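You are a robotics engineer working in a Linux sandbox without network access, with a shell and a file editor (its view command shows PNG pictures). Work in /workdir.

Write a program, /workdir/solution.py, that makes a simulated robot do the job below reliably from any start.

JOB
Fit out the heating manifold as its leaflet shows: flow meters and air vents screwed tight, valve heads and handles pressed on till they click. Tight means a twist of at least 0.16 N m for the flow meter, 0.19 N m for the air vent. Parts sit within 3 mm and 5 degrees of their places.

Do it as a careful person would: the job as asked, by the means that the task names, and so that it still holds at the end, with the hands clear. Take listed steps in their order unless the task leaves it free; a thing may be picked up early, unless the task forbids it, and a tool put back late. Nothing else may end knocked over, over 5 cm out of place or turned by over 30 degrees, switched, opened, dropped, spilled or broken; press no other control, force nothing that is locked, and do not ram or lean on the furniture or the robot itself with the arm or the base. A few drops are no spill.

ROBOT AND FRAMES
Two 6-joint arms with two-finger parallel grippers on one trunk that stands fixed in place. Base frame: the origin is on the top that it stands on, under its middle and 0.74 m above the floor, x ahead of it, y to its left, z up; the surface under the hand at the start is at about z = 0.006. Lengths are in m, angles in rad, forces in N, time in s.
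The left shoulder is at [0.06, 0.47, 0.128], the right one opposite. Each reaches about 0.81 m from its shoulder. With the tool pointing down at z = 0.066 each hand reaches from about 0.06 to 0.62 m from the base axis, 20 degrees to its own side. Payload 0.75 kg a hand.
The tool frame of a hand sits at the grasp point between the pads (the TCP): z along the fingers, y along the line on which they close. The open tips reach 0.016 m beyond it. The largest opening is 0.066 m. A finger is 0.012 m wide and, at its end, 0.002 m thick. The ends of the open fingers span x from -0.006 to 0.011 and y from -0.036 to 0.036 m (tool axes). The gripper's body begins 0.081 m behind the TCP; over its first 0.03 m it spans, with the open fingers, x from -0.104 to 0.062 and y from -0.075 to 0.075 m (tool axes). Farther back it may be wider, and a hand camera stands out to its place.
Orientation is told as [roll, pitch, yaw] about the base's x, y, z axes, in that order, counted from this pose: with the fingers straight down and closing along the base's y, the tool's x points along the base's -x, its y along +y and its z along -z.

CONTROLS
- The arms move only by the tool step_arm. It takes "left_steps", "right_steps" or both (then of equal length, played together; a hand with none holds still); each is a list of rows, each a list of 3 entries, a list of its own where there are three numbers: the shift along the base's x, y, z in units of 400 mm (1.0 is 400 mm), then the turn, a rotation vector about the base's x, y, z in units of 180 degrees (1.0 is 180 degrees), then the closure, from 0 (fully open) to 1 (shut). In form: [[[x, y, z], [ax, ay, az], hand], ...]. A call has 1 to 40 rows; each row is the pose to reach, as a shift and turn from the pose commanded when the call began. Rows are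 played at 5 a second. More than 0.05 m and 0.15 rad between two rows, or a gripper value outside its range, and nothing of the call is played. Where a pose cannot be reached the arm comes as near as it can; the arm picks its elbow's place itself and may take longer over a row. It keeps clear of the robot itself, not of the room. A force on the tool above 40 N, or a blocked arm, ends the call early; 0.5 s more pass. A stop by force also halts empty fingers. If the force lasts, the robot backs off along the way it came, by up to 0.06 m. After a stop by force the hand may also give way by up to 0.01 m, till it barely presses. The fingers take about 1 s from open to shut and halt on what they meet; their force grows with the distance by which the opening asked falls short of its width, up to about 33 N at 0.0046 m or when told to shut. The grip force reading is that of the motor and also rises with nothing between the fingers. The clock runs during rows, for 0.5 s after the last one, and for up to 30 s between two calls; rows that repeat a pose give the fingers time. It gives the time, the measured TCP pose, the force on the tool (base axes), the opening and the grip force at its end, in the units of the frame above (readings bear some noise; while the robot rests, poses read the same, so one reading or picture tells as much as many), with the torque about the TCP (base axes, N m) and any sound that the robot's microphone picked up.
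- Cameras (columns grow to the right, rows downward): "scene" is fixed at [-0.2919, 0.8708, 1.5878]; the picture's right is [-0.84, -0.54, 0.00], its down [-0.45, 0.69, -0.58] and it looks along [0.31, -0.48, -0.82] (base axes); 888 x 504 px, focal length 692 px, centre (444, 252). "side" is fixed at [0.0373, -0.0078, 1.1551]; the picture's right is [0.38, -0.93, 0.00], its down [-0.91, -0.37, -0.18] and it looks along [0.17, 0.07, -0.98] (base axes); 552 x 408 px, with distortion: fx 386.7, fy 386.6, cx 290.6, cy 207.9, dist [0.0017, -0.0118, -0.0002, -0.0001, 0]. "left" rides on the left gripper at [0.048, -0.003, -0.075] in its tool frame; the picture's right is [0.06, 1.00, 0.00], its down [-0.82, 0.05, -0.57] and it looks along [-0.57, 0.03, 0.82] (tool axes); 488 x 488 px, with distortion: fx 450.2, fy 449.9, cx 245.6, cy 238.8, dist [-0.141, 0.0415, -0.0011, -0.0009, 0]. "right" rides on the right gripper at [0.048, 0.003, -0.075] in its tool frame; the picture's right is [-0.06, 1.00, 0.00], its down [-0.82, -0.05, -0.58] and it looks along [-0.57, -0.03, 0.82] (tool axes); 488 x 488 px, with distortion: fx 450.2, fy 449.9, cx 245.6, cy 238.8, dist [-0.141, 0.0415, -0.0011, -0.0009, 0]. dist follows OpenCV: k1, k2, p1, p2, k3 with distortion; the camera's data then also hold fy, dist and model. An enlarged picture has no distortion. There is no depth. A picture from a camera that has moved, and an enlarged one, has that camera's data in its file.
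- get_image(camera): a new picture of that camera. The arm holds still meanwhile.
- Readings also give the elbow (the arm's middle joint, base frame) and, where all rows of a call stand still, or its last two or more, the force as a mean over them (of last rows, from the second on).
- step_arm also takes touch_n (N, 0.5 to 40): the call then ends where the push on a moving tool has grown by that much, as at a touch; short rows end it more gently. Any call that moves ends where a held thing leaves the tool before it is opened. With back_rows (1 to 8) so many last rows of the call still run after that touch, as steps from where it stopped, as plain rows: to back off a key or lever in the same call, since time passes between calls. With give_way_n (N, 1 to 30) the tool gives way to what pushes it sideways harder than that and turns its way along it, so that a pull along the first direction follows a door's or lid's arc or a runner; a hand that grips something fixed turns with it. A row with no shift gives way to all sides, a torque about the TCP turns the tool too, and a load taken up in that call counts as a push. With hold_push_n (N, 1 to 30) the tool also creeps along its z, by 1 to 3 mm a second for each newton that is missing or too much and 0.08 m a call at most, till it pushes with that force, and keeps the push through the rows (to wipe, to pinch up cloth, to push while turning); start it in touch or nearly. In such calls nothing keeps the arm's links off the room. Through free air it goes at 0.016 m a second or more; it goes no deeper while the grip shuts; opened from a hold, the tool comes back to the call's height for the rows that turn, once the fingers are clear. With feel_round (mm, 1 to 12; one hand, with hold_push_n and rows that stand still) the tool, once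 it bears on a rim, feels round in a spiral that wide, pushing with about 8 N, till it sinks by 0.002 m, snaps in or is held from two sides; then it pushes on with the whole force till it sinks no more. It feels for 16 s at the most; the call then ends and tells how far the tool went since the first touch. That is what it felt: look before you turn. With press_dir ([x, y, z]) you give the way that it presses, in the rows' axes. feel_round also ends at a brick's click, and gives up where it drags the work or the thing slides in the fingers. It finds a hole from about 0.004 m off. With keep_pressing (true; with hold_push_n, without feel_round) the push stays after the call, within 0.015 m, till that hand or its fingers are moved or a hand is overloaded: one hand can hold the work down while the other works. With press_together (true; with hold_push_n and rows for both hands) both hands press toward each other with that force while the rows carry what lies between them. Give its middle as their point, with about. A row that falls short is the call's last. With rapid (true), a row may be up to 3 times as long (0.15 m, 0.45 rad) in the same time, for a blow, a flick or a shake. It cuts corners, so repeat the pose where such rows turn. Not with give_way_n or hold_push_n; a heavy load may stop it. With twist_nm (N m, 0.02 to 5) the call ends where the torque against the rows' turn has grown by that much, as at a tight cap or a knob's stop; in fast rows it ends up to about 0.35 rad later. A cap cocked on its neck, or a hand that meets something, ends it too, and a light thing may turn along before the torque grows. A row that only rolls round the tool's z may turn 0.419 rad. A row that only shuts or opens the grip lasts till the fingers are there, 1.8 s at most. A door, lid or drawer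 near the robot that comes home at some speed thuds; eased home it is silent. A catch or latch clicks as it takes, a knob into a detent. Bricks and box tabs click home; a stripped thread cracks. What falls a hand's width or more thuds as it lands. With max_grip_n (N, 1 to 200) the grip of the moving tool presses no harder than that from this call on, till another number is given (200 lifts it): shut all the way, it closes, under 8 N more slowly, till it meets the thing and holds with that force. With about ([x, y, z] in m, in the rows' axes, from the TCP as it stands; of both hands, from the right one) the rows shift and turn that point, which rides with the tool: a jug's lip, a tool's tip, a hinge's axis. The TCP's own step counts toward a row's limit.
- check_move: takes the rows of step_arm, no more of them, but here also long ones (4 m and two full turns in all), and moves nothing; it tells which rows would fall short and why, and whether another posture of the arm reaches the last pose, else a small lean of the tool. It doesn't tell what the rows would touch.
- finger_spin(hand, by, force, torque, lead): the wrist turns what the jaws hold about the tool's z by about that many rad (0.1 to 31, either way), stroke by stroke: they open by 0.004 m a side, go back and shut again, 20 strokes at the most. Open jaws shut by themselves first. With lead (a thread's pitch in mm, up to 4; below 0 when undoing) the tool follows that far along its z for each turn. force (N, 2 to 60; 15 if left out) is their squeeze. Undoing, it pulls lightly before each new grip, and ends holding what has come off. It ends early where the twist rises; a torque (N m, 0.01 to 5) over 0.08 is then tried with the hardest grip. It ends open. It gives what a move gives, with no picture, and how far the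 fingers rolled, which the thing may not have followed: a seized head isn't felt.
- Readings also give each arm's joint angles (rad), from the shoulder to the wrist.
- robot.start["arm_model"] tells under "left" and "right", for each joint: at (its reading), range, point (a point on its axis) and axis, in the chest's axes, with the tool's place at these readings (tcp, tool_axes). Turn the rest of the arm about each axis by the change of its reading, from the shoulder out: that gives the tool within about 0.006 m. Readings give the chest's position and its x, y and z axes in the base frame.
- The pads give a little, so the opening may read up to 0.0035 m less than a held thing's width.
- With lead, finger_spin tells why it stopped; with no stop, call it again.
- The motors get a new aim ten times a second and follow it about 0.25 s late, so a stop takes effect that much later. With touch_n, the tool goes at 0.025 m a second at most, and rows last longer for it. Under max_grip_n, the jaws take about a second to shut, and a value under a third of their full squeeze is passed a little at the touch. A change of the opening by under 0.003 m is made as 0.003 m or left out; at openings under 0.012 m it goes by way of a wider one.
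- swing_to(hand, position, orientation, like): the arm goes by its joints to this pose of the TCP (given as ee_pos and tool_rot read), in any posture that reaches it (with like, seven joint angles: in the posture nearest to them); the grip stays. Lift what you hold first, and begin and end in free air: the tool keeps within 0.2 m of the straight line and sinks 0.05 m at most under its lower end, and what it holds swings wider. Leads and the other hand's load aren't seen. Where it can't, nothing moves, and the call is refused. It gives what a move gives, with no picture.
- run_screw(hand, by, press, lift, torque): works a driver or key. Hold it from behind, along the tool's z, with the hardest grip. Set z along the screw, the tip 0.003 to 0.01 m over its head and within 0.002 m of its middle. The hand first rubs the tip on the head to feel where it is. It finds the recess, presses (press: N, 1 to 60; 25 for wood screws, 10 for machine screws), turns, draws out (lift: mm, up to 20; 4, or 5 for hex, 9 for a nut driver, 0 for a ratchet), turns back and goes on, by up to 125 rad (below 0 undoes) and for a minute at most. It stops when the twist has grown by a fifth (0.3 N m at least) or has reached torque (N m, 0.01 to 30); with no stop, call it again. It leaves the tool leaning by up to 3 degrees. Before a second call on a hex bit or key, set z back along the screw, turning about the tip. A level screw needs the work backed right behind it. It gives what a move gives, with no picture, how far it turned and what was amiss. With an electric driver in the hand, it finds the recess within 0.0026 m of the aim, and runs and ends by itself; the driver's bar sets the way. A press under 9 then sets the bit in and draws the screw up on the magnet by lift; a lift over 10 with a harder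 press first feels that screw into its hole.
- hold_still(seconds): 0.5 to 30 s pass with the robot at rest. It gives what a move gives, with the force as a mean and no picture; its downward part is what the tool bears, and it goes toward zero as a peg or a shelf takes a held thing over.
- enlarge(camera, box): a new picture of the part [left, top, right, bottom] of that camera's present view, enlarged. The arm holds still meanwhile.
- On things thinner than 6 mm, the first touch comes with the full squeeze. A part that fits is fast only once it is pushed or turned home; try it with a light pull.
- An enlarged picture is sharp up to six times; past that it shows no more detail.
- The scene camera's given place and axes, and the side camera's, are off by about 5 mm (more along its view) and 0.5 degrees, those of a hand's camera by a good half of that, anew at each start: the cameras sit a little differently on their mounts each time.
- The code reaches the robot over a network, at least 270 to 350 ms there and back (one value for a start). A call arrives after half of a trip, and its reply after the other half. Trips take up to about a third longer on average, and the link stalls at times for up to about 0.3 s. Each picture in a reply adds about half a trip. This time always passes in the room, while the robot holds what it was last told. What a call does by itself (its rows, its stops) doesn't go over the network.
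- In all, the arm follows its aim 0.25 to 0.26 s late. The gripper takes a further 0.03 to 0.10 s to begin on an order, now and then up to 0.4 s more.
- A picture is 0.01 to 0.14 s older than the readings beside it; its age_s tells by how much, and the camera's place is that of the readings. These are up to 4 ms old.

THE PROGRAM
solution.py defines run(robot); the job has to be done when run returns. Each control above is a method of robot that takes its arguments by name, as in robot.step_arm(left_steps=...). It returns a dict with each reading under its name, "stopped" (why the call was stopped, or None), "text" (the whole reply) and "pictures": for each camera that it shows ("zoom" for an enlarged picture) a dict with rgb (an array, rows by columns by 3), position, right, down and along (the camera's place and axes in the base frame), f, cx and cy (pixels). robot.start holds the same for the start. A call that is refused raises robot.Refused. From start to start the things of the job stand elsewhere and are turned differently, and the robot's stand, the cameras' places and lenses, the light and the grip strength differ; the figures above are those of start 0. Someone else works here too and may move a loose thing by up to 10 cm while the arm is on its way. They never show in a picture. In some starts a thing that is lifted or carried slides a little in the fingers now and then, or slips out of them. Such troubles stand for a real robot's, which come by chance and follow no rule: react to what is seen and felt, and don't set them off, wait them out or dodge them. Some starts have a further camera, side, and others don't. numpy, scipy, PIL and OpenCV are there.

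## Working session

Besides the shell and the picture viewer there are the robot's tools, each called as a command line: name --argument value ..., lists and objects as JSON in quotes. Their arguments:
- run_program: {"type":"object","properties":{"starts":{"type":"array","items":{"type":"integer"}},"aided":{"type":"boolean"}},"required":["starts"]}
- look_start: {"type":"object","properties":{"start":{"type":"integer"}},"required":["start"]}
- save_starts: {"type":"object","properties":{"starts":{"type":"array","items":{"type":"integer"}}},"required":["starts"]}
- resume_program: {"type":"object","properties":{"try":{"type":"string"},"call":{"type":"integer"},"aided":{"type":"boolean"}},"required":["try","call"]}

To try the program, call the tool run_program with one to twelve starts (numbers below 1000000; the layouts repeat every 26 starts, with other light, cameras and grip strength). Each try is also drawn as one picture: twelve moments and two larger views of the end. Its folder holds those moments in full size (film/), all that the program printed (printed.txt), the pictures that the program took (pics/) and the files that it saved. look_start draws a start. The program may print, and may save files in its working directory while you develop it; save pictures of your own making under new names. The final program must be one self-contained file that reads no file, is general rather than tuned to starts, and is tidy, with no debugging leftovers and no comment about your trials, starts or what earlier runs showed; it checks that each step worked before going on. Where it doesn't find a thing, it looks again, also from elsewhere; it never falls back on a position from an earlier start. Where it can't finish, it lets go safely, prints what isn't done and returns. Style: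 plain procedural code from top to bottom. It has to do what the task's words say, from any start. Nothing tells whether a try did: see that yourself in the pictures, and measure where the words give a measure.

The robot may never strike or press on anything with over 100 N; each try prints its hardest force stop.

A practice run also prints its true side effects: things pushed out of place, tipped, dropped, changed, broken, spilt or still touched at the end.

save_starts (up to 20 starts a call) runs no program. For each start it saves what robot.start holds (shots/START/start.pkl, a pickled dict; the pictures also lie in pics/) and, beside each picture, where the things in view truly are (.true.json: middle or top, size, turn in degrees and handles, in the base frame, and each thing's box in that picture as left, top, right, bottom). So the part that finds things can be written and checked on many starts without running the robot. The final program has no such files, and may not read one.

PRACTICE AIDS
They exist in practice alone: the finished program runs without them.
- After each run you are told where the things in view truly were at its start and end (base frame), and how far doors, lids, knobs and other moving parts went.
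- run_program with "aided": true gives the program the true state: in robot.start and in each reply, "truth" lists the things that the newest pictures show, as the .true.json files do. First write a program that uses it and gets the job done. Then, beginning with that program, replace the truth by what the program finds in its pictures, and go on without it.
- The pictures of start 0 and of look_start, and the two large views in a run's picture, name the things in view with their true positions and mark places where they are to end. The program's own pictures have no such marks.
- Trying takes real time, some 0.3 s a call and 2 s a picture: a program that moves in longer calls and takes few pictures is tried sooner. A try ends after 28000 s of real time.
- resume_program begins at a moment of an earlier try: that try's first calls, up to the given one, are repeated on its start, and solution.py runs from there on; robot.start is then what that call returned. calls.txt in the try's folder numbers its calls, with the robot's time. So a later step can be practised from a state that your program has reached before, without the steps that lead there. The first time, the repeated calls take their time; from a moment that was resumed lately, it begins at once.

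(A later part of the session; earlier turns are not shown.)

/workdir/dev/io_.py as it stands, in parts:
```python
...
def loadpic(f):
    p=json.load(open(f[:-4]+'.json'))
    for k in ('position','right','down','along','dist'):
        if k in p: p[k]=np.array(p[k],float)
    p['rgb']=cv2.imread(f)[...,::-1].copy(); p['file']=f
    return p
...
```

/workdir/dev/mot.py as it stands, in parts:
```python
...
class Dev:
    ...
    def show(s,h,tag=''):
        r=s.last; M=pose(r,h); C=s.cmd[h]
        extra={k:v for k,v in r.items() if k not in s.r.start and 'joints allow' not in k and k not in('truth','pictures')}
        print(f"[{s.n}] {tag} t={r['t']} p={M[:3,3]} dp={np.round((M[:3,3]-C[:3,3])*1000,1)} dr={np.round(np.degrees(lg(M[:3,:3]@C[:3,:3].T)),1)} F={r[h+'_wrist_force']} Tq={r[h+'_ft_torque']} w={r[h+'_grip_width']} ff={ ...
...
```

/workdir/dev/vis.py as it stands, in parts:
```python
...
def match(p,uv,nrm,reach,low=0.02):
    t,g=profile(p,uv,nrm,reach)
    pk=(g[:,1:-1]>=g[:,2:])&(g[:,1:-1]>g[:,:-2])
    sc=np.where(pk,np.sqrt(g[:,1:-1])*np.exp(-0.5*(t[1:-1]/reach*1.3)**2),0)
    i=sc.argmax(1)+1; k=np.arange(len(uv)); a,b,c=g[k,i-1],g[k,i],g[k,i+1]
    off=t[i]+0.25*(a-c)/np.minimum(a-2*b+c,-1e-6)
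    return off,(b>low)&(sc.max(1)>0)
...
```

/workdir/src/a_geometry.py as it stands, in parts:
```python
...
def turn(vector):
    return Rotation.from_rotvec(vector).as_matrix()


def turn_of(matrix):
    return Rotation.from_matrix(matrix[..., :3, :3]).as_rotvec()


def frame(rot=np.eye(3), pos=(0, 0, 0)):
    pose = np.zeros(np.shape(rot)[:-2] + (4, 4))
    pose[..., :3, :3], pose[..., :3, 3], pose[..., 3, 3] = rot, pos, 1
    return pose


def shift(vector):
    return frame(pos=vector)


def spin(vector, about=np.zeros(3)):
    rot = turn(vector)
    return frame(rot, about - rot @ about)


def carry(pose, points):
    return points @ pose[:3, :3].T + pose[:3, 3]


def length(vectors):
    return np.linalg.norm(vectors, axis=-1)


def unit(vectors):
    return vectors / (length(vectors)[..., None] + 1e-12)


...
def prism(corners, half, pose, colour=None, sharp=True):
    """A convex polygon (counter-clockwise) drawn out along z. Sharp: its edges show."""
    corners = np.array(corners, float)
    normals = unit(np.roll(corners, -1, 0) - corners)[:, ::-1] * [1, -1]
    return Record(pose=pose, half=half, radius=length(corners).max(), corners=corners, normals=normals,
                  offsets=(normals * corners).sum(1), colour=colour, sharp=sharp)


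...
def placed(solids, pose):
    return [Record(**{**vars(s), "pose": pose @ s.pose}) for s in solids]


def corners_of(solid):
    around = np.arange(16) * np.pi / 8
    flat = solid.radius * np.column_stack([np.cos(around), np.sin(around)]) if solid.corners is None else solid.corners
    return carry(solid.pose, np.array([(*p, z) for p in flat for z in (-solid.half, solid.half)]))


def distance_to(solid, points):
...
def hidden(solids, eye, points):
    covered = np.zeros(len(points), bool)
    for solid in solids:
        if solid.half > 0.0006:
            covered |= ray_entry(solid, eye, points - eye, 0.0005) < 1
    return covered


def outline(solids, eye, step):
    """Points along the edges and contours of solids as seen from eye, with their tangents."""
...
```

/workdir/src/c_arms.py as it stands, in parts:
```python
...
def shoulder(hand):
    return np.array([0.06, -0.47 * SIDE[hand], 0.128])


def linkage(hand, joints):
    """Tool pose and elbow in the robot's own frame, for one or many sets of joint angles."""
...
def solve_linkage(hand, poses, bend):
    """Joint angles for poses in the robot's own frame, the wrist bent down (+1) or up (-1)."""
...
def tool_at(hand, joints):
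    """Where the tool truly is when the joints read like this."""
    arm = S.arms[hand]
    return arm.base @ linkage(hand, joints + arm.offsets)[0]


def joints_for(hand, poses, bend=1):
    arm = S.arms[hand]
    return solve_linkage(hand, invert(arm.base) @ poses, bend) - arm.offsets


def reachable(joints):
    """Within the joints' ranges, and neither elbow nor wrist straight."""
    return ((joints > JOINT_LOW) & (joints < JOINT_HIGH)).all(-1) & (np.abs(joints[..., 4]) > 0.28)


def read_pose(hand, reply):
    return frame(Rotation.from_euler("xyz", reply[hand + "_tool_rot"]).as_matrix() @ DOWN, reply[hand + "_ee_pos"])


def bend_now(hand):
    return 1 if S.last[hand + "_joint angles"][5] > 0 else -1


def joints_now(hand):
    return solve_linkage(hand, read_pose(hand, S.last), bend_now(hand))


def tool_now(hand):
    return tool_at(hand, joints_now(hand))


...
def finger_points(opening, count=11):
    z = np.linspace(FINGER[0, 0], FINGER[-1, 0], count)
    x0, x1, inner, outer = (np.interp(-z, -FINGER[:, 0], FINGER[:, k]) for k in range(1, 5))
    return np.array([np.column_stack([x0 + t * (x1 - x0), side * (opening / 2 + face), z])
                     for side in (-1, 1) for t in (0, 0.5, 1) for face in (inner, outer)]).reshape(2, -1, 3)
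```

```bash
cd /workdir && cat > src/d_vision.py <<'E'
# ---------------------------------------------------------------- pictures

def camera_pose(picture):
    return frame(np.column_stack([picture["right"], picture["down"], picture["along"]]), picture["position"])


def project(view, points):
    local = (points - view.pose[:3, 3]) @ view.pose[:3, :3]
    return local[..., :2] / np.maximum(local[..., 2:], 1e-3) * view.f + view.centre


def rays_through(view, pixels):
    return np.insert((pixels - view.centre) / view.f, 2, 1, -1) @ view.pose[:3, :3].T


def drop_onto(view, pixels, height):
    """The points at this height that the pixels show."""
    rays, eye = rays_through(view, pixels), view.pose[:3, 3]
    return eye + rays * (height - eye[2]) / np.minimum(rays[..., 2:], -1e-3)


def paint(view, clouds, grow=0):
    """A mask of the picture that the convex hulls of these point clouds cover."""
    mask = np.zeros(view.free.shape, np.uint8)
    for cloud in clouds:
        depth = (cloud - view.pose[:3, 3]) @ view.pose[:3, 2] - 0.012
        front, back = cloud[depth > 0], cloud[depth <= 0]
        part = (depth[depth > 0, None] / (depth[depth > 0, None] - depth[depth <= 0]))[..., None]
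        cloud = np.vstack([front, (front[:, None] + part * (back - front[:, None])).reshape(-1, 3)])
        if len(cloud):
            cv2.fillConvexPoly(mask, cv2.convexHull(project(view, cloud).round().astype(np.int32)), 1)
    return cv2.dilate(mask, cv2.getStructuringElement(cv2.MORPH_ELLIPSE, (2 * grow + 1,) * 2)) > 0


def make_view(picture, pose):
    """A picture freed of its distortion, with the place of its camera."""
    rgb, f, margin = picture["rgb"], picture["f"], 20 * ("dist" in picture)
    centre = np.array([picture["cx"], picture["cy"]]) - 0.5
    lens = np.array([[f, 0, centre[0]], [0, picture.get("fy", f), centre[1]], [0, 0, 1]])
    centre = centre + margin
    size = np.array(rgb.shape[1::-1])
    u, v = cv2.initUndistortRectifyMap(lens, np.array(picture.get("dist", np.zeros(5))), None,
                                       np.array([[f, 0, centre[0]], [0, f, centre[1]], [0, 0, 1]]),
                                       tuple(size + 2 * margin), cv2.CV_32FC1)
    rgb = cv2.remap(rgb, u, v, cv2.INTER_CUBIC, borderMode=cv2.BORDER_REPLICATE)
    return Record(rgb=rgb, tone=cv2.GaussianBlur(np.sqrt(rgb.astype(np.float32) / 255 + 0.02), (0, 0), 0.8),
                  f=f, centre=centre, pose=pose, free=(u > 2) & (v > 2) & (u < size[0] - 3) & (v < size[1] - 3))


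def hand_view(hand, picture, opening):
    arm = S.arms[hand]
    joints = solve_linkage(hand, camera_pose(picture) @ invert(arm.told_mount), bend_now(hand))
    tool = tool_at(hand, joints)
    view = make_view(picture, tool @ arm.mount)
    view.hand, view.joints, view.tool = hand, joints, tool
    fingers = [carry(tool, finger) for finger in finger_points(opening)]
    view.free &= ~paint(view, fingers, int(arm.doubt * view.f / 0.1))
    return view


def is_free(view, pixels):
    size = np.array(view.free.shape[::-1])
    u, v = np.moveaxis(np.clip(pixels.round(), 0, size - 1).astype(int), -1, 0)
    return view.free[v, u]


def seen_outline(view, solids, blockers, step):
    """The visible points of the solids' outline, their pixels and their normals in the picture."""
    eye = view.pose[:3, 3]
    points, tangents = outline(solids, eye, step)
    pixels = project(view, points)
    keep = is_free(view, pixels) & (points[:, 2] > 0.0005)
    keep[keep] = ~hidden(solids + blockers, eye, points[keep])
    along = unit(project(view, points + 1e-4 * tangents) - pixels)
    return points[keep], pixels[keep], along[keep, ::-1] * [-1, 1]


def sample(image, pixels):
    return cv2.remap(image, pixels.astype(np.float32), None, cv2.INTER_LINEAR, borderMode=cv2.BORDER_REPLICATE)


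def nearest_edges(view, pixels, normals, reach):
    """For each pixel, how far along its normal the likeliest edge lies, and whether there is one."""
    t = np.arange(-reach - 1, reach + 1.01, 0.5)
    across = pixels[:, None] + t[:, None] * normals[:, None]
    tone = sum(sample(view.tone, across + a * normals[:, None, ::-1] * [1, -1]) for a in (-1.5, 0, 1.5)) / 3
    slope = length(tone[:, 2:] - tone[:, :-2])
    before, here, after = slope[:, :-2], slope[:, 1:-1], slope[:, 2:]
    merit = ((here >= after) & (here > before)) * np.sqrt(here) * np.exp(-0.85 * (t[2:-2] / reach) ** 2)
    best = (np.arange(len(pixels)), merit.argmax(1))
    before, here, after = before[best], here[best], after[best]
    offset = t[2:-2][best[1]] + 0.25 * (before - after) / np.minimum(before - 2 * here + after, -1e-6)
    return offset, (here > 0.02) & (merit[best] > 0)


def nudged(pose, change, axes):
    return frame(turn(axes @ change[3:]) @ pose[:3, :3], pose[:3, 3] + axes @ change[:3])


def fit_outline(views, solids, start, doubt, reaches, step, blockers=(), axes=np.eye(3)):
    """Pull the solids' pose onto the edges in the views.

    doubt: by how much start may be off, in shifts along and turns about the axes.
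    Gives the pose, the share of the outline that lies on edges, its length, and how sure the fit is.
    """
    change, prior = np.zeros(6), np.diag(np.array(doubt, float) ** -2)
    fit = Record(pose=start, share=0.0, count=0, sureness=prior)
    for reach in reaches:
        rows, offsets, found = [], [], []
        for view in views:
            points, pixels, normals = seen_outline(view, placed(solids, fit.pose), list(blockers), step)
            if len(points):
                depth = (points - view.pose[:3, 3]) @ view.pose[:3, 2]
                pull = np.column_stack([normals * view.f, -(normals * (pixels - view.centre)).sum(1)])
                pull = pull @ view.pose[:3, :3].T / depth[:, None]
                rows.append(np.hstack([pull @ axes, np.cross(points - fit.pose[:3, 3], pull) @ axes]))
                offset, good = nearest_edges(view, pixels, normals, reach)
                offsets.append(offset)
                found.append(good)
        if sum(map(len, rows)) < 10:
            return Record(pose=start, share=0.0, count=0, sureness=prior)
        rows, offsets, found = np.vstack(rows), np.hstack(offsets), np.hstack(found)
        scale, move = max(reach / 4, 0.5), np.zeros(6)
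        for _ in range(8):
            weight = found / (1 + ((rows @ move - offsets) / scale) ** 2) ** 2 / (3 * scale) ** 2
            sureness = rows.T @ (rows * weight[:, None]) + prior
            move = np.linalg.solve(sureness, rows.T @ (weight * offsets) - prior @ change)
        change += move
        fit = Record(pose=nudged(start, change, axes), count=len(rows), sureness=sureness,
                     share=np.mean(found & (np.abs(rows @ move - offsets) < 2 * scale)))
    return fit


def edge_maps(view, shrink):
    """How much each pixel of the shrunk picture looks like an edge, for eight directions."""
    tone = cv2.resize(view.tone, None, fx=1 / shrink, fy=1 / shrink, interpolation=cv2.INTER_AREA)
    gx, gy = cv2.Sobel(tone, cv2.CV_32F, 1, 0) / 8, cv2.Sobel(tone, cv2.CV_32F, 0, 1) / 8
    xx, xy, yy = (gx * gx).sum(2), (gx * gy).sum(2), (gy * gy).sum(2)
    strength, direction = 1 - 0.02 / (np.sqrt(xx + yy) + 0.02), np.arctan2(2 * xy, xx - yy) / 2
    free = cv2.resize(view.free.astype(np.float32), tone.shape[1::-1], interpolation=cv2.INTER_AREA) > 0.99
    maps = [cv2.dilate(strength * np.cos(direction - i * np.pi / 8) ** 16, np.ones((3, 3))) for i in range(8)]
    return np.array([(cv2.GaussianBlur(m, (0, 0), 0.8) - cv2.blur(m, (15, 15))) * free for m in maps])


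def slide_outline(view, solids, poses, span, step, blockers=(), shrink=2):
    """Slide the outline for each pose over the picture by up to span (rad); gives scores and the best poses."""
    n = int(span * view.f / shrink)
    maps, results = np.pad(edge_maps(view, shrink), ((0, 0), (n + 1, n + 1), (n + 1, n + 1))), []
    for pose in poses:
        _, pixels, normals = seen_outline(view, placed(solids, pose), list(blockers), step)
        if len(pixels) < 10:
            continue
        bins = np.round(np.arctan2(normals[:, 1], normals[:, 0]) / np.pi * 8).astype(int) % 8
        weights = (np.bincount(bins, minlength=8) + 10.0) ** -0.5
        score = np.zeros((2 * n + 1, 2 * n + 1), np.float32)
        for (u, v), i in zip(np.round((pixels + 0.5) / shrink + 0.5).astype(int), bins):
            score += weights[i] * maps[i, v:v + 2 * n + 1, u:u + 2 * n + 1]
        v, u = np.unravel_index(score.argmax(), score.shape)
        old, new = unit(rays_through(view, pixels.mean(0) + np.array([[0, 0], [u - n, v - n]]) * shrink))
        results.append((score.max(), spin(np.cross(old, new), view.pose[:3, 3]) @ pose))
    return sorted(results, key=lambda r: -r[0])


E
cat > src/e_motion.py <<'E'
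# ---------------------------------------------------------------- moving

def call(name, **arguments):
    reply = getattr(S.robot, name)(**arguments)
    if "left_ee_pos" in reply:
        S.last = reply
    return reply


def look(hand):
    return hand_view(hand, call("get_image", camera=hand)["pictures"][hand], S.last[hand + "_grip_width"])


def guess_aim(hand):
    """After a stop the aim is not told: take it to be where the arm rests."""
    arm, joints = S.arms[hand], joints_now(hand)
    arm.aim, arm.trim = linkage(hand, joints - sag(hand, joints))[0], np.zeros(6)


def play(hand, aims, **options):
    """Send poses in the robot's own frame as rows; gives the reply."""
    arm = S.arms[hand]
    for first in range(0, len(aims), 40):
        batch = aims[first:first + 40]
        rows = [[((aim[:3, 3] - arm.aim[:3, 3]) / 0.4).tolist(),
                 (turn_of(aim[:3, :3] @ arm.aim[:3, :3].T) / np.pi).tolist(), arm.closure] for aim in batch]
        reply = call("step_arm", **{hand + "_steps": rows}, **options)
        arm.aim = batch[-1]
        if reply["stopped"] or "hold_push_n" in options:
            guess_aim(hand)
            break
    return reply


def follow(hand, path, stride=0.04, **options):
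    """Move along a path of joint readings, allowing for sag and friction."""
    arm, path = S.arms[hand], np.array(path)
    travel = path[-1] - path[max(len(path) - 2, 0)]
    arm.way = np.where(np.abs(travel) > 0.002, np.sign(travel), arm.way)
    aims = np.vstack([solve_linkage(hand, arm.aim, bend_now(hand)),
                      path[1:] - sag(hand, path[1:]) + arm.trim + 0.6 * FRICTION * arm.way])
    fine = linkage(hand, np.vstack([np.linspace(a, b, 2 + int(np.abs(b - a).max() / 0.004))[1:]
                                    for a, b in zip(aims, aims[1:])]))[0]
    fine = np.concatenate([arm.aim[None], fine])
    cost = np.cumsum(np.maximum(length(np.diff(fine[:, :3, 3], axis=0)) / stride,
                                length(turn_of(fine[1:] @ invert(fine[:-1]))) / 0.135))
    count = int(cost[-1]) + 1
    rows = np.minimum(np.searchsorted(cost, cost[-1] * np.arange(1, count + 1) / count), len(cost) - 1)
    rows[-1] = len(cost) - 1
    return play(hand, list(fine[1:][rows]), **options)


def straight(start, end, step=0.008):
    """Poses along a straight line, both ends included."""
    rotation = turn_of(end[:3, :3] @ start[:3, :3].T)
    t = np.linspace(0, 1, 2 + int(max(length(end[:3, 3] - start[:3, 3]), 0.15 * length(rotation)) / step))[:, None]
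    return frame(turn(t * rotation) @ start[:3, :3], start[:3, 3] + t * (end[:3, 3] - start[:3, 3]))


def glide(hand, goal, stride=0.02, **options):
    return follow(hand, joints_for(hand, straight(tool_now(hand), goal), bend_now(hand)), stride, **options)


def settle(hand, goal, within=0.0012, tries=6, tip=np.zeros(3)):
    """Correct the aim till the tool's point tip is where goal puts it; gives the miss that is left."""
    arm, wanted = S.arms[hand], joints_for(hand, goal, bend_now(hand))
    for left in range(tries, -1, -1):
        pose = tool_now(hand)
        miss = max(length((carry(pose, tip) - carry(goal, tip)) * [1, 1, 0.5]), 0.06 * length(turn_of(invert(goal) @ pose)))
        if miss < within or not left:
            return miss
        error = np.clip(wanted - joints_now(hand), -0.03, 0.03)
        arm.trim = np.clip(arm.trim + 0.8 * error, -0.04, 0.04)
        follow(hand, [wanted - error, wanted])


def set_opening(hand, opening, **options):
    arm = S.arms[hand]
    arm.closure = float(np.clip(1 - opening / OPEN, 0, 1))
    return play(hand, [arm.aim], **options)


def swing(hand, joints):
    arm = S.arms[hand]
    aim = linkage(hand, joints - sag(hand, joints))[0]
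    call("swing_to", hand=hand, position=aim[:3, 3].tolist(), like=np.insert(joints, 2, 0).tolist(),
         orientation=Rotation.from_matrix(aim[:3, :3] @ DOWN).as_euler("xyz").tolist())
    arm.aim, arm.trim = aim, np.zeros(6)


def pointing(pos, heading=0.0, tilt=0.0):
    """The tool at pos, its fingers tilted from straight down toward heading, its camera behind them."""
    return frame(turn(heading * Z) @ turn(-tilt * Y) @ DOWN, pos)


E
cat > src/f_calib.py <<'E'
# ---------------------------------------------------------------- finding the manifold, gauging the arms

PARK = np.array([-0.3, -0.45, 1.6, 0, 1.7, -0.3])


def wake(robot):
    S.robot, S.last, S.arms, S.parts = robot, robot.start, {}, []
    for hand in HANDS:
        mount = invert(read_pose(hand, robot.start)) @ camera_pose(robot.start["pictures"][hand])
        S.arms[hand] = Record(base=np.eye(4), offsets=np.zeros(6), told_mount=mount, mount=mount, doubt=0.005,
                              closure=0.0, way=np.zeros(6), held=None, sightings=[], errors=np.zeros(18))
        guess_aim(hand)


def spot_manifold(camera):
    """The manifold's pose in the robot's frame as a fixed camera shows it, or None."""
    picture = call("get_image", camera=camera)["pictures"][camera]
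    view = make_view(picture, camera_pose(picture))
    guesses = [frame(turn(yaw * Z), (x, y, 0))
               for x, y, yaw in product((0.28, 0.38), np.arange(-0.2, 0.31, 0.1), np.arange(-0.15, 0.16, 0.05))]
    fits = []
    for _, pose in slide_outline(view, MANIFOLD, guesses, 0.07 / view.pose[2, 3], 0.01, shrink=1)[:4]:
        start = frame(turn(turn_of(pose)[2] * Z), drop_onto(view, project(view, pose[:3, 3]), 0))
        fits.append(fit_outline([view], MANIFOLD, start, [0.02, 0.02, 1e-4, 0.01, 0.01, 0.05], (3, 2, 2), 0.006))
    best = max(fits, key=lambda fit: fit.share, default=None)
    return best.pose if best and best.share > 0.5 else None


def arm_with(hand, errors):
    """Base, joint offsets and camera mount that go with a set of errors."""
    arm = S.arms[hand]
    return (invert(S.manifold) @ shift(errors[:3]) @ spin(errors[3:6], shoulder(hand)), errors[6:12],
            nudged(arm.told_mount, errors[12:], np.eye(3)))


def sight_manifold(view, span):
    """Note where the manifold truly lies in this view; gives whether it was made out."""
    start, eye, axis = np.eye(4), view.pose[:3, 3], view.pose[:3, 2]
    blockers = part_solids()
    if span:
        rolls = [spin(roll * axis, eye) for roll in np.arange(-int(span / 0.03), span / 0.03) * 0.02]
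        start = (slide_outline(view, MANIFOLD, rolls, span, 0.005, blockers) or [(0, start)])[0][1]
    fit = fit_outline([view], MANIFOLD, start, [0.015] * 3 + [0.04] * 3, (10, 7, 5, 3, 2, 2), 0.004, blockers)
    note('sight', view.hand, round(fit.share, 2), fit.count, np.round(fit.pose[:3, 3] * 1000, 1), np.round(np.degrees(turn_of(fit.pose)), 2))
    if fit.share < 0.6 or fit.count < 250:
        return False
    spread = invert(fit.sureness) * 4 + np.diag([0.0003] * 3 + [0.002] * 3) ** 2
    S.arms[view.hand].sightings.append((view.joints, invert(view.pose) @ fit.pose, np.linalg.cholesky(invert(spread)).T))
    return True


def gauge(hand):
    """Fit the arm's errors to all of its sightings of the manifold."""
    arm = S.arms[hand]
    joints, seen, weights = map(np.array, zip(*arm.sightings))
    doubt = np.array([0.02, 0.02, 0.004, 0.004, 0.004, 0.02, 0.002, 0.015, 0.015, 0.05, 0.05, 0.06] + [0.003] * 3 + [0.005] * 3)

    def misfit(scaled):
        base, offsets, mount = arm_with(hand, scaled * doubt)
        poses = base @ linkage(hand, joints + offsets)[0] @ mount @ seen
        return np.append(weights @ np.hstack([poses[:, :3, 3], turn_of(poses)])[..., None], scaled)

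    result = least_squares(misfit, arm.errors / doubt, loss="soft_l1", f_scale=2)
    arm.errors = result.x * doubt
    arm.base, arm.offsets, arm.mount = arm_with(hand, arm.errors)
    return np.sqrt(np.mean(result.fun[:-18] ** 2))


def viewpoint(hand, target, distance, heading, tilt):
    """The tool pose from which the hand's camera sees target in the free part of its picture."""
    pose = pointing(np.zeros(3), heading, tilt)
    camera = pose @ S.arms[hand].mount
    return shift(target - carry(camera, distance * unit(np.array([0, -0.1, 1])))) @ pose


E
cat > src/x_dev.py <<'E'
import pickle, os, time
np.set_printoptions(precision=4, suppress=True, linewidth=220)
LOG = open('log.txt', 'a'); NCALL = [0]; NPIC = [0]
def note(*a):
    print(f'[{NCALL[0]}]', *a, file=LOG, flush=True)
def say(*a):
    print(f'[{NCALL[0]}]', *a); note(*a)
_call = call
def call(name, **k):
    NCALL[0] += 1
    r = _call(name, **k)
    if r.get('pictures'): NPIC[0] += 1
    extra = {a: b for a, b in r.items() if a not in S.robot.start and 'joints allow' not in a and a not in ('truth', 'pictures')}
    short = {a: (len(b) if 'steps' in a else b) for a, b in k.items() if a not in ('position', 'orientation', 'like')}
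    h = k.get('hand') or ('left' if 'left_steps' in k else 'right')
    st = '' if 'left_ee_pos' not in r else f"p={np.round(tool_now(h)[:3,3]*1000,1)} F={r[h+'_wrist_force']} T={r[h+'_ft_torque']} w={r[h+'_grip_width']} ff={r[h+'_finger_force']}"
    note('  >', name, short, st, 'STOPPED ' + str(r['stopped']) if r.get('stopped') else '', extra or '', f'pic {NPIC[0]}' if r.get('pictures') else '')
    if 'truth' in r: S.truth = r['truth']
    return r
def save_state(name):
    d = {k: v for k, v in vars(S).items() if k != 'robot'}
    pickle.dump((d, NCALL[0]), open(name + '.pkl', 'wb'))
def load_state(robot, path):
    d, NCALL[0] = pickle.load(open(path, 'rb')); vars(S).update(d); S.robot = robot
_hand_view = hand_view
def hand_view(hand, picture, opening):
    v = _hand_view(hand, picture, opening)
    os.makedirs('views', exist_ok=True)
    d = {k: x for k, x in vars(S).items() if k not in ('robot', 'last', 'arms')}
    d['arms'] = {h: Record(**{k: x for k, x in vars(a).items() if k != 'sightings'}) for h, a in S.arms.items()}
    d['last'] = {k: x for k, x in S.last.items() if k != 'pictures'}
    pickle.dump((hand, {k: (cv2.imencode('.png', x)[1] if k == 'rgb' else x) for k, x in picture.items()}, opening, d), open(f'views/{NCALL[0]:04d}.pkl', 'wb'))
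    return v
E
cat > build.py <<'E'
"""build.py [exp]: concatenates src into solution.py; with a name, appends the dev harness and exp/NAME.py"""
import glob,sys,re
core=''.join(open(f).read() for f in sorted(glob.glob('/workdir/src/[a-w]_*.py')))
if len(sys.argv)>1:
    out=core+open('/workdir/src/x_dev.py').read()+''.join(open(f'/workdir/exp/{n}.py').read() for n in sys.argv[1:])
else:
    out=''.join(l for l in core.splitlines(True) if not re.match(r'\s*(note|checkpoint)\(',l)).rstrip()+'\n'
open('/workdir/solution.py','w').write(out); compile(out,'solution.py','exec'); print(len(out.splitlines()),'lines')
E
cat > dev/lib.py <<'E'
import glob,pickle,sys,os,json,time
for _f in sorted(glob.glob('/workdir/src/[a-w]_*.py')): exec(compile(open(_f).read(),_f,'exec'))
np.set_printoptions(precision=4,suppress=True,linewidth=220)
def note(*a): print(*a)
def checkpoint(*a): pass
def load_view(f,keep_arms=False):
    hand,pic,opening,d=pickle.load(open(f,'rb')); pic['rgb']=cv2.imdecode(pic['rgb'],1)
    if keep_arms: d.pop('arms')
    vars(S).update(d); return hand_view(hand,pic,opening)
def load_pic(f):
    p=json.load(open(f[:-4]+'.json'))
    for k in ('position','right','down','along','dist'):
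        if k in p: p[k]=np.array(p[k],float)
    p['rgb']=cv2.imread(f)[...,::-1].copy(); return p
def canvas(view,k=1):
    im=view.rgb[...,::-1].copy(); e=view.free&~(cv2.erode(view.free.astype('u1'),np.ones((3,3)))>0); im[e]=(255,0,255)
    return cv2.resize(im,None,fx=k,fy=k,interpolation=cv2.INTER_CUBIC)
def draw(im,view,solids,col=(0,255,0),step=0.0015,blockers=()):
    k=im.shape[0]/view.rgb.shape[0]
    for u in seen_outline(view,solids,list(blockers),step)[1]:
        im[int(round((u[1]+.5)*k-.5)),int(round((u[0]+.5)*k-.5))]=col
    return im
def sheet(ims,cols,out,h=None):
    h=h or ims[0].shape[0]; ims=[cv2.resize(i,(int(i.shape[1]*h/i.shape[0]),h),interpolation=cv2.INTER_AREA) if i.shape[0]!=h else i for i in ims]
    w=max(i.shape[1] for i in ims); ims=[np.pad(i,((0,0),(0,w-i.shape[1]),(0,0))) for i in ims]
    while len(ims)%cols: ims.append(np.zeros_like(ims[0]))
    cv2.imwrite(out,np.vstack([np.hstack(ims[i:i+cols]) for i in range(0,len(ims),cols)]))
def label(im,t): cv2.putText(im,str(t),(4,16),0,0.55,(0,0,0),3); cv2.putText(im,str(t),(4,16),0,0.55,(0,255,255),1); return im
E
mkdir -p exp; cat > tmp/t.py <<'E'
exec(open('/workdir/dev/lib.py').read())
for s in (1,13,15,18):
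    fs=sorted(glob.glob(f'runs/006_start{s}/pics/*scene.png'))+sorted(glob.glob(f'runs/006_start{s}/pics/*side.png'))
    for f in fs:
        def call(name,camera): return {'pictures':{camera:load_pic(f)}}
        t=time.time(); p=spot_manifold('x'); print(f,None if p is None else (p[:3,3],np.degrees(turn_of(p))),round(time.time()-t,1))
E
python3 tmp/t.py
```

```text
runs/006_start1/pics/000_scene.png (array([ 0.3379,  0.095 , -0.    ]), array([-0.1098,  0.1611,  0.0819])) 2.9
runs/006_start1/pics/004_scene.png (array([ 0.3379,  0.0949, -0.    ]), array([-0.1362,  0.1492,  0.0625])) 2.8
runs/006_start1/pics/000_side.png (array([0.3391, 0.097 , 0.    ]), array([-0.4653,  0.0461,  0.2506])) 2.1
runs/006_start1/pics/009_side.png (array([0.3394, 0.0967, 0.    ]), array([-0.2116, -0.0147,  0.2269])) 2.0
runs/006_start13/pics/000_scene.png (array([0.3502, 0.0055, 0.    ]), array([ 0.4568, -0.2529,  0.023 ])) 2.5
runs/006_start13/pics/003_scene.png (array([0.3502, 0.0056, 0.    ]), array([ 0.4706, -0.2567,  0.0137])) 2.4
runs/006_start13/pics/000_side.png (array([0.3441, 0.0011, 0.    ]), array([-0.2828, -0.1116, -0.0643])) 2.1
runs/006_start13/pics/008_side.png (array([0.344 , 0.0011, 0.    ]), array([-0.2223, -0.0189, -0.0638])) 1.9
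runs/006_start15/pics/000_scene.png (array([ 0.3373,  0.0858, -0.    ]), array([-0.439 ,  0.0053,  0.3576])) 3.0
runs/006_start15/pics/004_scene.png (array([ 0.3373,  0.0858, -0.    ]), array([-0.4414,  0.0229,  0.3625])) 3.0
runs/006_start15/pics/000_side.png (array([ 0.3373,  0.0916, -0.    ]), array([-0.1185, -0.2194,  0.404 ])) 2.0
runs/006_start15/pics/009_side.png (array([ 0.3364,  0.0914, -0.    ]), array([ 0.0115, -0.2156,  0.3527])) 2.1
runs/006_start18/pics/000_scene.png (array([ 0.3523,  0.0467, -0.    ]), array([-0.0056, -0.4774,  0.1027])) 2.7
runs/006_start18/pics/004_scene.png (array([ 0.3524,  0.0467, -0.    ]), array([ 0.014 , -0.5003,  0.0782])) 2.7
runs/006_start18/pics/000_side.png (array([0.3439, 0.0444, 0.    ]), array([-0.0853, -0.221 , -0.1674])) 5.5
runs/006_start18/pics/009_side.png (array([0.3439, 0.0443, 0.    ]), array([-0.0973, -0.2307, -0.161 ])) 5.6
```

```bash
cd /workdir && cat > tmp/t2.py <<'E'
exec(open('/workdir/dev/lib.py').read())
for s in range(26):
    f=f'shots/{s}/pics/000_scene.png'
    def call(name,camera): return {'pictures':{camera:load_pic(f)}}
    p=spot_manifold('x'); T=json.load(open(f[:-4]+'.true.json'))['things']; L=[t for t in T if t['name']=='manifold leaflet']
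    print(s,None if p is None else (np.round(p[:2,3],3),np.round(np.degrees(turn_of(p))[2],1)),[(l['centre'],l['yaw']) for l in L],np.round(load_pic(f)['position'],2))
E
python3 tmp/t2.py
python3 - <<'E'
import json,glob
for s in range(26):
    seen={}
    for f in glob.glob(f'/workdir/shots/{s}/pics/*.true.json'):
        for t in json.load(open(f))['things']: seen[(t['name'],tuple(t['centre']))]=t
    print(s,[(t['name'][:9],t['centre'],t['tilt']) for t in seen.values() if t['name'] in('flow meter','air vent','valve head','valve handle') and (abs(t['tilt']-90)>2 or t['centre'][2]>0.021)])
E
```

```text
0 (array([ 0.353, -0.017]), np.float64(0.2)) [([0.614, 0.005, 0.133], -90.0)] [-0.29  0.87  1.59]
1 (array([0.338, 0.095]), np.float64(0.1)) [([0.614, 0.105, 0.133], -90.0)] [-0.25 -0.43  0.78]
2 (array([0.343, 0.08 ]), np.float64(0.3)) [] [-0.08 -0.49  0.98]
3 (array([0.345, 0.098]), np.float64(0.0)) [([0.622, 0.178, 0.133], -89.0)] [-0.06 -0.56  0.91]
4 (array([ 0.353, -0.007]), np.float64(0.6)) [([0.614, 0.011, 0.133], -88.0)] [ 0.88 -0.63  1.15]
5 (array([ 0.354, -0.006]), np.float64(0.0)) [([0.607, -0.009, 0.133], -87.0)] [-0.4   0.84  0.96]
6 (array([0.347, 0.088]), np.float64(-0.2)) [([0.614, 0.105, 0.133], -90.0)] [-0.41  0.98  1.58]
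7 (array([0.351, 0.012]), np.float64(0.4)) [([0.616, 0.014, 0.133], -89.0)] [-0.65 -1.09  1.14]
8 (array([0.35 , 0.089]), np.float64(-0.1)) [([0.614, 0.105, 0.133], -90.0)] [-0.33 -0.95  1.5 ]
9 (array([ 0.344, -0.002]), np.float64(0.1)) [([0.618, 0.026, 0.133], -91.0)] [-0.04  1.05  0.93]
10 (array([0.331, 0.18 ]), np.float64(-0.7)) [] [-0.17 -0.53  1.03]
11 (array([0.341, 0.002]), np.float64(0.1)) [([0.621, 0.019, 0.133], -90.0)] [0.68 0.8  1.11]
12 (array([ 0.355, -0.004]), np.float64(0.7)) [([0.621, 0.027, 0.133], -91.0)] [-0.13 -0.53  0.95]
13 (array([0.35 , 0.006]), np.float64(0.0)) [([0.614, 0.005, 0.133], -90.0)] [-0.06 -0.51  0.95]
14 (array([ 0.349, -0.009]), np.float64(-0.3)) [([0.621, -0.008, 0.133], -90.0)] [-0.18 -0.59  1.22]
15 (array([0.337, 0.086]), np.float64(0.4)) [([0.617, 0.131, 0.133], -90.0)] [ 0.93 -0.4   0.67]
16 (array([0.343, 0.002]), np.float64(0.4)) [([0.614, 0.005, 0.133], -90.0)] [-0.22 -0.93  1.48]
17 (array([ 0.344, -0.01 ]), np.float64(0.5)) [] [-0.14  0.35  0.93]
18 (array([0.352, 0.047]), np.float64(0.1)) [([0.551, 0.087, 0.133], -87.0)] [ 1.04 -0.13  0.71]
19 (array([0.354, 0.005]), np.float64(-0.2)) [([0.613, 0.019, 0.133], -93.0)] [ 1.   -0.26  1.18]
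20 (array([ 0.34, -0.01]), np.float64(0.4)) [([0.616, -0.003, 0.133], -92.0)] [0.77 0.38 0.82]
21 (array([0.349, 0.043]), np.float64(0.4)) [([0.535, 0.113, 0.133], -89.0)] [0.63 0.77 0.68]
22 (array([ 0.343, -0.013]), np.float64(0.2)) [([0.601, 0.022, 0.133], -89.0)] [-0.07 -0.59  0.9 ]
23 (array([0.339, 0.092]), np.float64(-0.3)) [] [-0.02 -0.56  0.92]
24 (array([ 0.346, -0.021]), np.float64(-0.2)) [([0.62, -0.005, 0.133], -91.0)] [-0.35  0.62  1.2 ]
25 (array([ 0.34 , -0.005]), np.float64(0.1)) [] [-0.27 -0.49  0.85]
0 []
1 []
2 [('air vent', [0.349, 0.067, 0.029], 88)]
3 []
4 [('air vent', [0.445, -0.056, 0.02], 68)]
5 [('flow mete', [0.246, -0.05, 0.015], 82), ('air vent', [0.342, -0.073, 0.029], 88)]
6 []
7 [('air vent', [0.352, -0.062, 0.029], 88)]
8 [('air vent', [0.209, -0.197, 0.024], 111)]
9 []
10 [('flow mete', [0.256, 0.079, 0.016], 78), ('air vent', [0.338, 0.078, 0.028], 88)]
11 [('flow mete', [0.237, -0.032, 0.013], 94), ('flow mete', [0.433, -0.17, 0.015], 82), ('air vent', [0.338, -0.024, 0.029], 88)]
12 [('air vent', [0.347, -0.073, 0.028], 88)]
13 [('flow mete', [0.245, -0.049, 0.015], 81)]
14 []
15 []
16 [('flow mete', [0.435, -0.043, 0.016], 79), ('air vent', [0.352, 0.027, 0.029], 88), ('air vent', [0.346, -0.129, 0.029], 88)]
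17 []
18 []
19 []
20 [('flow mete', [0.246, 0.039, 0.013], 95)]
21 []
22 []
23 [('flow mete', [0.413, -0.089, 0.015], 80)]
24 []
25 []
```

```bash
cd /workdir && cat > src/e2_plan.py <<'E'
E
rm src/e2_plan.py; cat > src/f_plan.py <<'E'
# ---------------------------------------------------------------- keeping clear

# The neighbouring job's things and the next bench, which are not to be touched.
NEIGHBOURS = [box((-0.067, 0.087), (-0.645, -0.407), (0, 0.027)), box((-0.15, -0.11), (-0.51, -0.425), (0, 0.027)),
              box((-0.16, 0.4), (-1.2, -0.55), (0, 0.06)), box((0.16, 0.4), (-1.0, -0.56), (0, 0.27)),
              box((-0.5, 0.6), (0.53, 1.2), (0, 0.17))]
LEAFLET_SLOPE = np.array([0.134, 0, 0.265])


def leaflet_solids():
    """The leaflet, from the middle of its lower front edge."""
    side = [(0, 0), (0.193, 0), LEAFLET_SLOPE[[0, 2]]]
    return [prism(side, 0.21, spin(np.pi / 2 * X), "white")]


def part_solids(but=None):
    return [s for part in S.parts if part is not but and part.state != "held" for s in placed(SHAPES[part.kind], part.pose)]


def robot_solids():
    solids = [rod((0, 0, 0), (0, 0, 0.16), 0.06), rod((0, 0, 0.1), (0, 0, 0.8), 0.04)]
    for hand in HANDS:
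        foot = shoulder(hand) * [1, 1, 0]
        solids += [rod(foot, foot + 0.02 * Z, 0.112), rod(foot, foot + 0.16 * Z, 0.07)]
    return placed(solids, invert(S.manifold))


def obstacles(but=None):
    return MANIFOLD + NEIGHBOURS + placed(leaflet_solids(), S.leaflet) + robot_solids() + part_solids(but)


def arm_balls(hand, joints, opening, load=np.zeros((0, 4))):
    """Centres (for each set of joints) and radii of balls that cover fingers, load, gripper and forearm."""
    arm = S.arms[hand]
    tool, elbow = linkage(hand, joints + arm.offsets)
    tool, elbow = arm.base @ tool, carry(arm.base, elbow)
    local = np.vstack([np.insert(finger_points(opening).reshape(-1, 3), 3, 0, 1), load, PALM])
    centres = local[:, :3] @ np.swapaxes(tool[:, :3, :3], 1, 2) + tool[:, None, :3, 3]
    wrist, along = centres[:, -1:], np.linspace(0.14, 1, 7)[:, None]
    return np.concatenate([centres, wrist + along * (elbow[:, None] - wrist)], 1), np.append(local[:, 3], [0.042] * 7)


def clearance(hand, joints, opening, solids, load=np.zeros((0, 4)), table=0.0, far=0.05):
    """For each set of joints, the least distance to the solids and the table (plus table), up to far."""
    centres, radii = arm_balls(hand, joints, opening, load)
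    gaps = np.minimum(centres[..., 2] - radii + table, far)
    for solid in solids:
        corners = corners_of(solid)
        low, high = corners.min(0) - far - radii[:, None], corners.max(0) + far + radii[:, None]
        near = np.nonzero(((centres > low) & (centres < high)).all(-1))
        gaps[near] = np.minimum(gaps[near], distance_to(solid, centres[near]) - radii[near[1]])
    return gaps.min(1)


def load_balls(hand):
    part = S.arms[hand].held
    return np.zeros((0, 4)) if part is None else part_balls(part.kind, part.grip)


def part_balls(kind, pose):
    points = carry(pose, np.vstack([corners_of(s)[::1 + 2 * (s.corners is None)] for s in SHAPES[kind]]))
    return np.insert(points, 3, 0, 1)


def between(a, b, step=0.05):
    return np.linspace(a, b, 2 + int(np.abs(b - a).max() / step))


def raised(hand, joints, height, inward=0.0):
    """The same wrist angles, with the wrist higher and nearer to its shoulder."""
    pose = linkage(hand, joints)[0]
    wrist = pose[:3, 3] - HAND * pose[:3, 2] - shoulder(hand)
    reach = min(length(wrist[:2]) - inward, np.sqrt(max(0.585 ** 2 - (wrist[2] + height) ** 2, 0.01)))
    pose[:3, 3] += height * Z + unit(wrist * [1, 1, 0]) * (max(reach, 0.15) - length(wrist[:2]))
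    return np.append(solve_linkage(hand, pose, 1)[:3], joints[3:])


def route(hand, start, goal, margin=0.03):
    """Joint waypoints from start to goal that keep clear of everything, or None."""
    solids, load, opening = obstacles(), load_balls(hand), S.last[hand + "_grip_width"]
    ends = clearance(hand, np.array([start, goal]), opening, solids, load)
    for height, inward in product((0, 0.05, 0.1, 0.16, 0.24), (0, 0.1, 0.2)):
        stops = [start, raised(hand, start, height, inward), raised(hand, goal, height, inward), goal]
        path = np.vstack([between(a, b) for a, b in zip(stops, stops[1:])])
        tips = linkage(hand, path)[0][:, :3, 3]
        needed = np.minimum(margin, (ends[:, None] - 0.003 + 0.2 * length(tips - tips[[0, -1], None])).min(0))
        if (clearance(hand, path, opening, solids, load) > needed).all():
            return path
    return None


def travel(hand, goal):
    """Take the arm through free air to these joint readings; gives whether it got there."""
    start = joints_now(hand)
    if start[4] * goal[4] < 0:
        side = [np.array([q[0], -0.55, 1.45, 0, 0.45 * np.sign(q[4]), 0]) for q in (start, goal)]
        side[0][0] = side[1][0] = np.clip(goal[0], 0, 0.7)
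        if not travel(hand, side[0]):
            return False
        swing(hand, side[1])
        start = joints_now(hand)
    path = route(hand, start, goal)
    if path is None:
        note('no route', hand, start, goal)
        return False
    S.arms[hand].trim = np.zeros(6)
    return not follow(hand, path)["stopped"] and np.abs(joints_now(hand) - goal).max() < 0.15


def park(hand):
    return np.abs(joints_now(hand) - PARK).max() < 0.1 or travel(hand, PARK)


E
git mv 2>/dev/null; mv src/f_calib.py src/g_calib.py; cat >> src/g_calib.py <<'E'
def calibrate(hand):
    """Look at the manifold from many sides and fit the arm's errors; gives whether that worked."""
    arm = S.arms[hand]
    foot = carry(arm.base, shoulder(hand))
    poses = np.array([viewpoint(hand, np.array([0, y, 0.06]), distance, np.arctan2(y - foot[1], -foot[0]) + heading, tilt)
                      for y, distance, heading, tilt in product((-0.19, -0.1, 0, 0.09), (0.22, 0.3, 0.36),
                                                                np.linspace(-1.8, 1.8, 9), (-0.45, -0.1, 0.25))])
    joints = joints_for(hand, poses)
    joints = joints[reachable(joints) & (joints[:, 4] > 0.6) & (clearance(hand, joints, OPEN, obstacles(), far=0.06) > 0.055)]
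    chosen = [joints[length((joints - np.median(joints, 0))).argmin()]]
    while len(chosen) < 16:
        chosen.append(joints[length((joints[:, None] - chosen) * [2, 1.5, 1.5, 1.5, 1.5, 0.7]).min(1).argmax()])
    for batch in (chosen[:9], chosen[9:]):
        while batch and len(arm.sightings) < 9:
            nearest = int(np.argmin(np.abs(np.array(batch) - joints_now(hand)).max(1))) if arm.sightings else 0
            if travel(hand, batch.pop(nearest)):
                view = look(hand)
                if sight_manifold(view, 0.2 if len(arm.sightings) < 3 else 0.06):
                    misfit = gauge(hand)
                    note('gauge', round(misfit, 2), np.round(arm.errors[:3] * 1000, 1), np.round(np.degrees(arm.errors[3:12]), 2), np.round(arm.errors[12:15] * 1000, 1), np.round(np.degrees(arm.errors[15:]), 2))
    arm.doubt = 0.003
    return len(arm.sightings) >= 6


def begin(robot):
    wake(robot)
    for hand in HANDS:
        swing(hand, PARK)
    S.manifold = spot_manifold("scene")
    S.leaflet = shift((0.09, 0.03, 0))
    for hand in HANDS:
        S.arms[hand].base = invert(S.manifold)
    for hand in HANDS:
        calibrate(hand)
        park(hand)
        checkpoint(hand)


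E
cat >> src/x_dev.py <<'E'
def checkpoint(name=''):
    os.makedirs('states', exist_ok=True); save_state(f'states/{NCALL[0]:04d}'); note('checkpoint', name)
E
cat > exp/cal.py <<'E'
def run(robot):
    begin(robot); say('done', S.last['t'])
E
python3 build.py cal
```

```text
844 lines
```

run_program --starts '[1,3]'

```text
start 1: the program ran to its end; ended at 100 s after 50 calls; force stops 1, the hardest at 46 N; side effects: none; picture: runs/013_start1/film.png
truly, at the start (base frame, m): flow meter middle [0.177, -0.243, 0.013], turned -125.0 degrees; flow meter middle [0.212, 0.035, 0.013], turned 89.0 degrees; flow meter middle [0.096, 0.04, 0.013], turned -123.0 degrees; flow meter middle [0.314, -0.262, 0.013], turned -125.0 degrees; air vent middle [0.384, -0.089, 0.016], turned -72.0 degrees; air vent middle [0.479, 0.039, 0.017], turned 170.0 degrees; valve head middle [0.156, 0.14, 0.02], turned 83.0 degrees; valve head middle [0.47, 0.206, 0.02], turned -44.0 degrees; valve head middle [0.179, 0.361, 0.02], turned -1.0 degrees; valve head middle [0.338, 0.351, 0.02], turned 167.0 degrees; valve handle middle [0.075, 0.333, 0.008], turned 93.0 degrees; valve handle middle [0.34, 0.421, 0.008], turned 146.0 degrees; cover screw middle [0.215, -0.355, 0.016], turned -90.0 degrees; manifold leaflet middle [0.614, 0.105, 0.133], turned -90.0 degrees; cover screw middle [0.215, -0.395, 0.016], turned -90.0 degrees; consumer unit cover middle [0.355, -0.43, 0.013], turned -90.0 degrees
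truly, at the end (base frame, m): flow meter middle [0.177, -0.243, 0.013], turned -125.0 degrees; flow meter middle [0.212, 0.035, 0.013], turned 89.0 degrees; flow meter middle [0.096, 0.04, 0.013], turned -123.0 degrees; flow meter middle [0.314, -0.262, 0.013], turned -125.0 degrees; air vent middle [0.384, -0.089, 0.016], turned -72.0 degrees; air vent middle [0.479, 0.039, 0.017], turned 170.0 degrees; valve head middle [0.156, 0.14, 0.02], turned 83.0 degrees; valve head middle [0.47, 0.206, 0.02], turned -44.0 degrees; valve head middle [0.179, 0.361, 0.02], turned -1.0 degrees; valve head middle [0.338, 0.351, 0.02], turned 167.0 degrees; valve handle middle [0.075, 0.333, 0.008], turned 93.0 degrees; valve handle middle [0.34, 0.421, 0.008], turned 146.0 degrees; manifold leaflet middle [0.614, 0.105, 0.133], turned -90.0 degrees; cable grommet middle [0.21, -0.54, 0.023], turned -90.0 degrees; cable grommet middle [0.21, -0.48, 0.023], turned -90.0 degrees; consumer unit cover middle [0.355, -0.43, 0.013], turned -90.0 degrees
[50] done 99.8

start 3: the program ran to its end; ended at 103 s after 46 calls; force stops 0; side effects: none; picture: runs/013_start3/film.png
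truly, at the start (base frame, m): flow meter middle [0.334, -0.086, 0.013], turned -172.0 degrees; flow meter middle [0.198, 0.092, 0.013], turned -133.0 degrees; flow meter middle [0.491, 0.204, 0.013], turned -103.0 degrees; flow meter middle [0.384, -0.279, 0.013], turned -173.0 degrees; air vent middle [0.168, -0.125, 0.017], turned -25.0 degrees; air vent middle [0.476, -0.058, 0.016], turned 49.0 degrees; valve head middle [0.345, 0.437, 0.02], turned 129.0 degrees; valve head middle [0.223, 0.268, 0.02], turned 107.0 degrees; valve head middle [0.206, 0.187, 0.02], turned -158.0 degrees; valve head middle [0.228, 0.367, 0.02], turned -79.0 degrees; valve handle middle [0.155, 0.314, 0.008], turned 112.0 degrees; valve handle middle [0.202, -0.045, 0.008], turned 161.0 degrees; cable grommet middle [0.21, -0.48, 0.023], turned -90.0 degrees; consumer unit cover middle [0.355, -0.43, 0.013], turned -90.0 degrees; cable grommet middle [0.21, -0.54, 0.023], turned -90.0 degrees; manifold leaflet middle [0.622, 0.178, 0.133], turned -89.0 degrees
truly, at the end (base frame, m): flow meter middle [0.334, -0.086, 0.013], turned -172.0 degrees; flow meter middle [0.198, 0.092, 0.013], turned -133.0 degrees; flow meter middle [0.491, 0.204, 0.013], turned -103.0 degrees; flow meter middle [0.384, -0.279, 0.013], turned -173.0 degrees; air vent middle [0.168, -0.125, 0.017], turned -25.0 degrees; air vent middle [0.476, -0.058, 0.016], turned 49.0 degrees; valve head middle [0.345, 0.437, 0.02], turned 129.0 degrees; valve head middle [0.223, 0.268, 0.02], turned 107.0 degrees; valve head middle [0.206, 0.187, 0.02], turned -158.0 degrees; valve head middle [0.228, 0.367, 0.02], turned -79.0 degrees; valve handle middle [0.155, 0.314, 0.008], turned 112.0 degrees; valve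 handle middle [0.202, -0.045, 0.008], turned 161.0 degrees; cable grommet middle [0.21, -0.54, 0.023], turned -90.0 degrees; cable grommet middle [0.21, -0.6, 0.023], turned -90.0 degrees; cable grommet middle [0.21, -0.48, 0.023], turned -90.0 degrees; consumer unit cover middle [0.355, -0.43, 0.013], turned -90.0 degrees
[46] done 102.6
```

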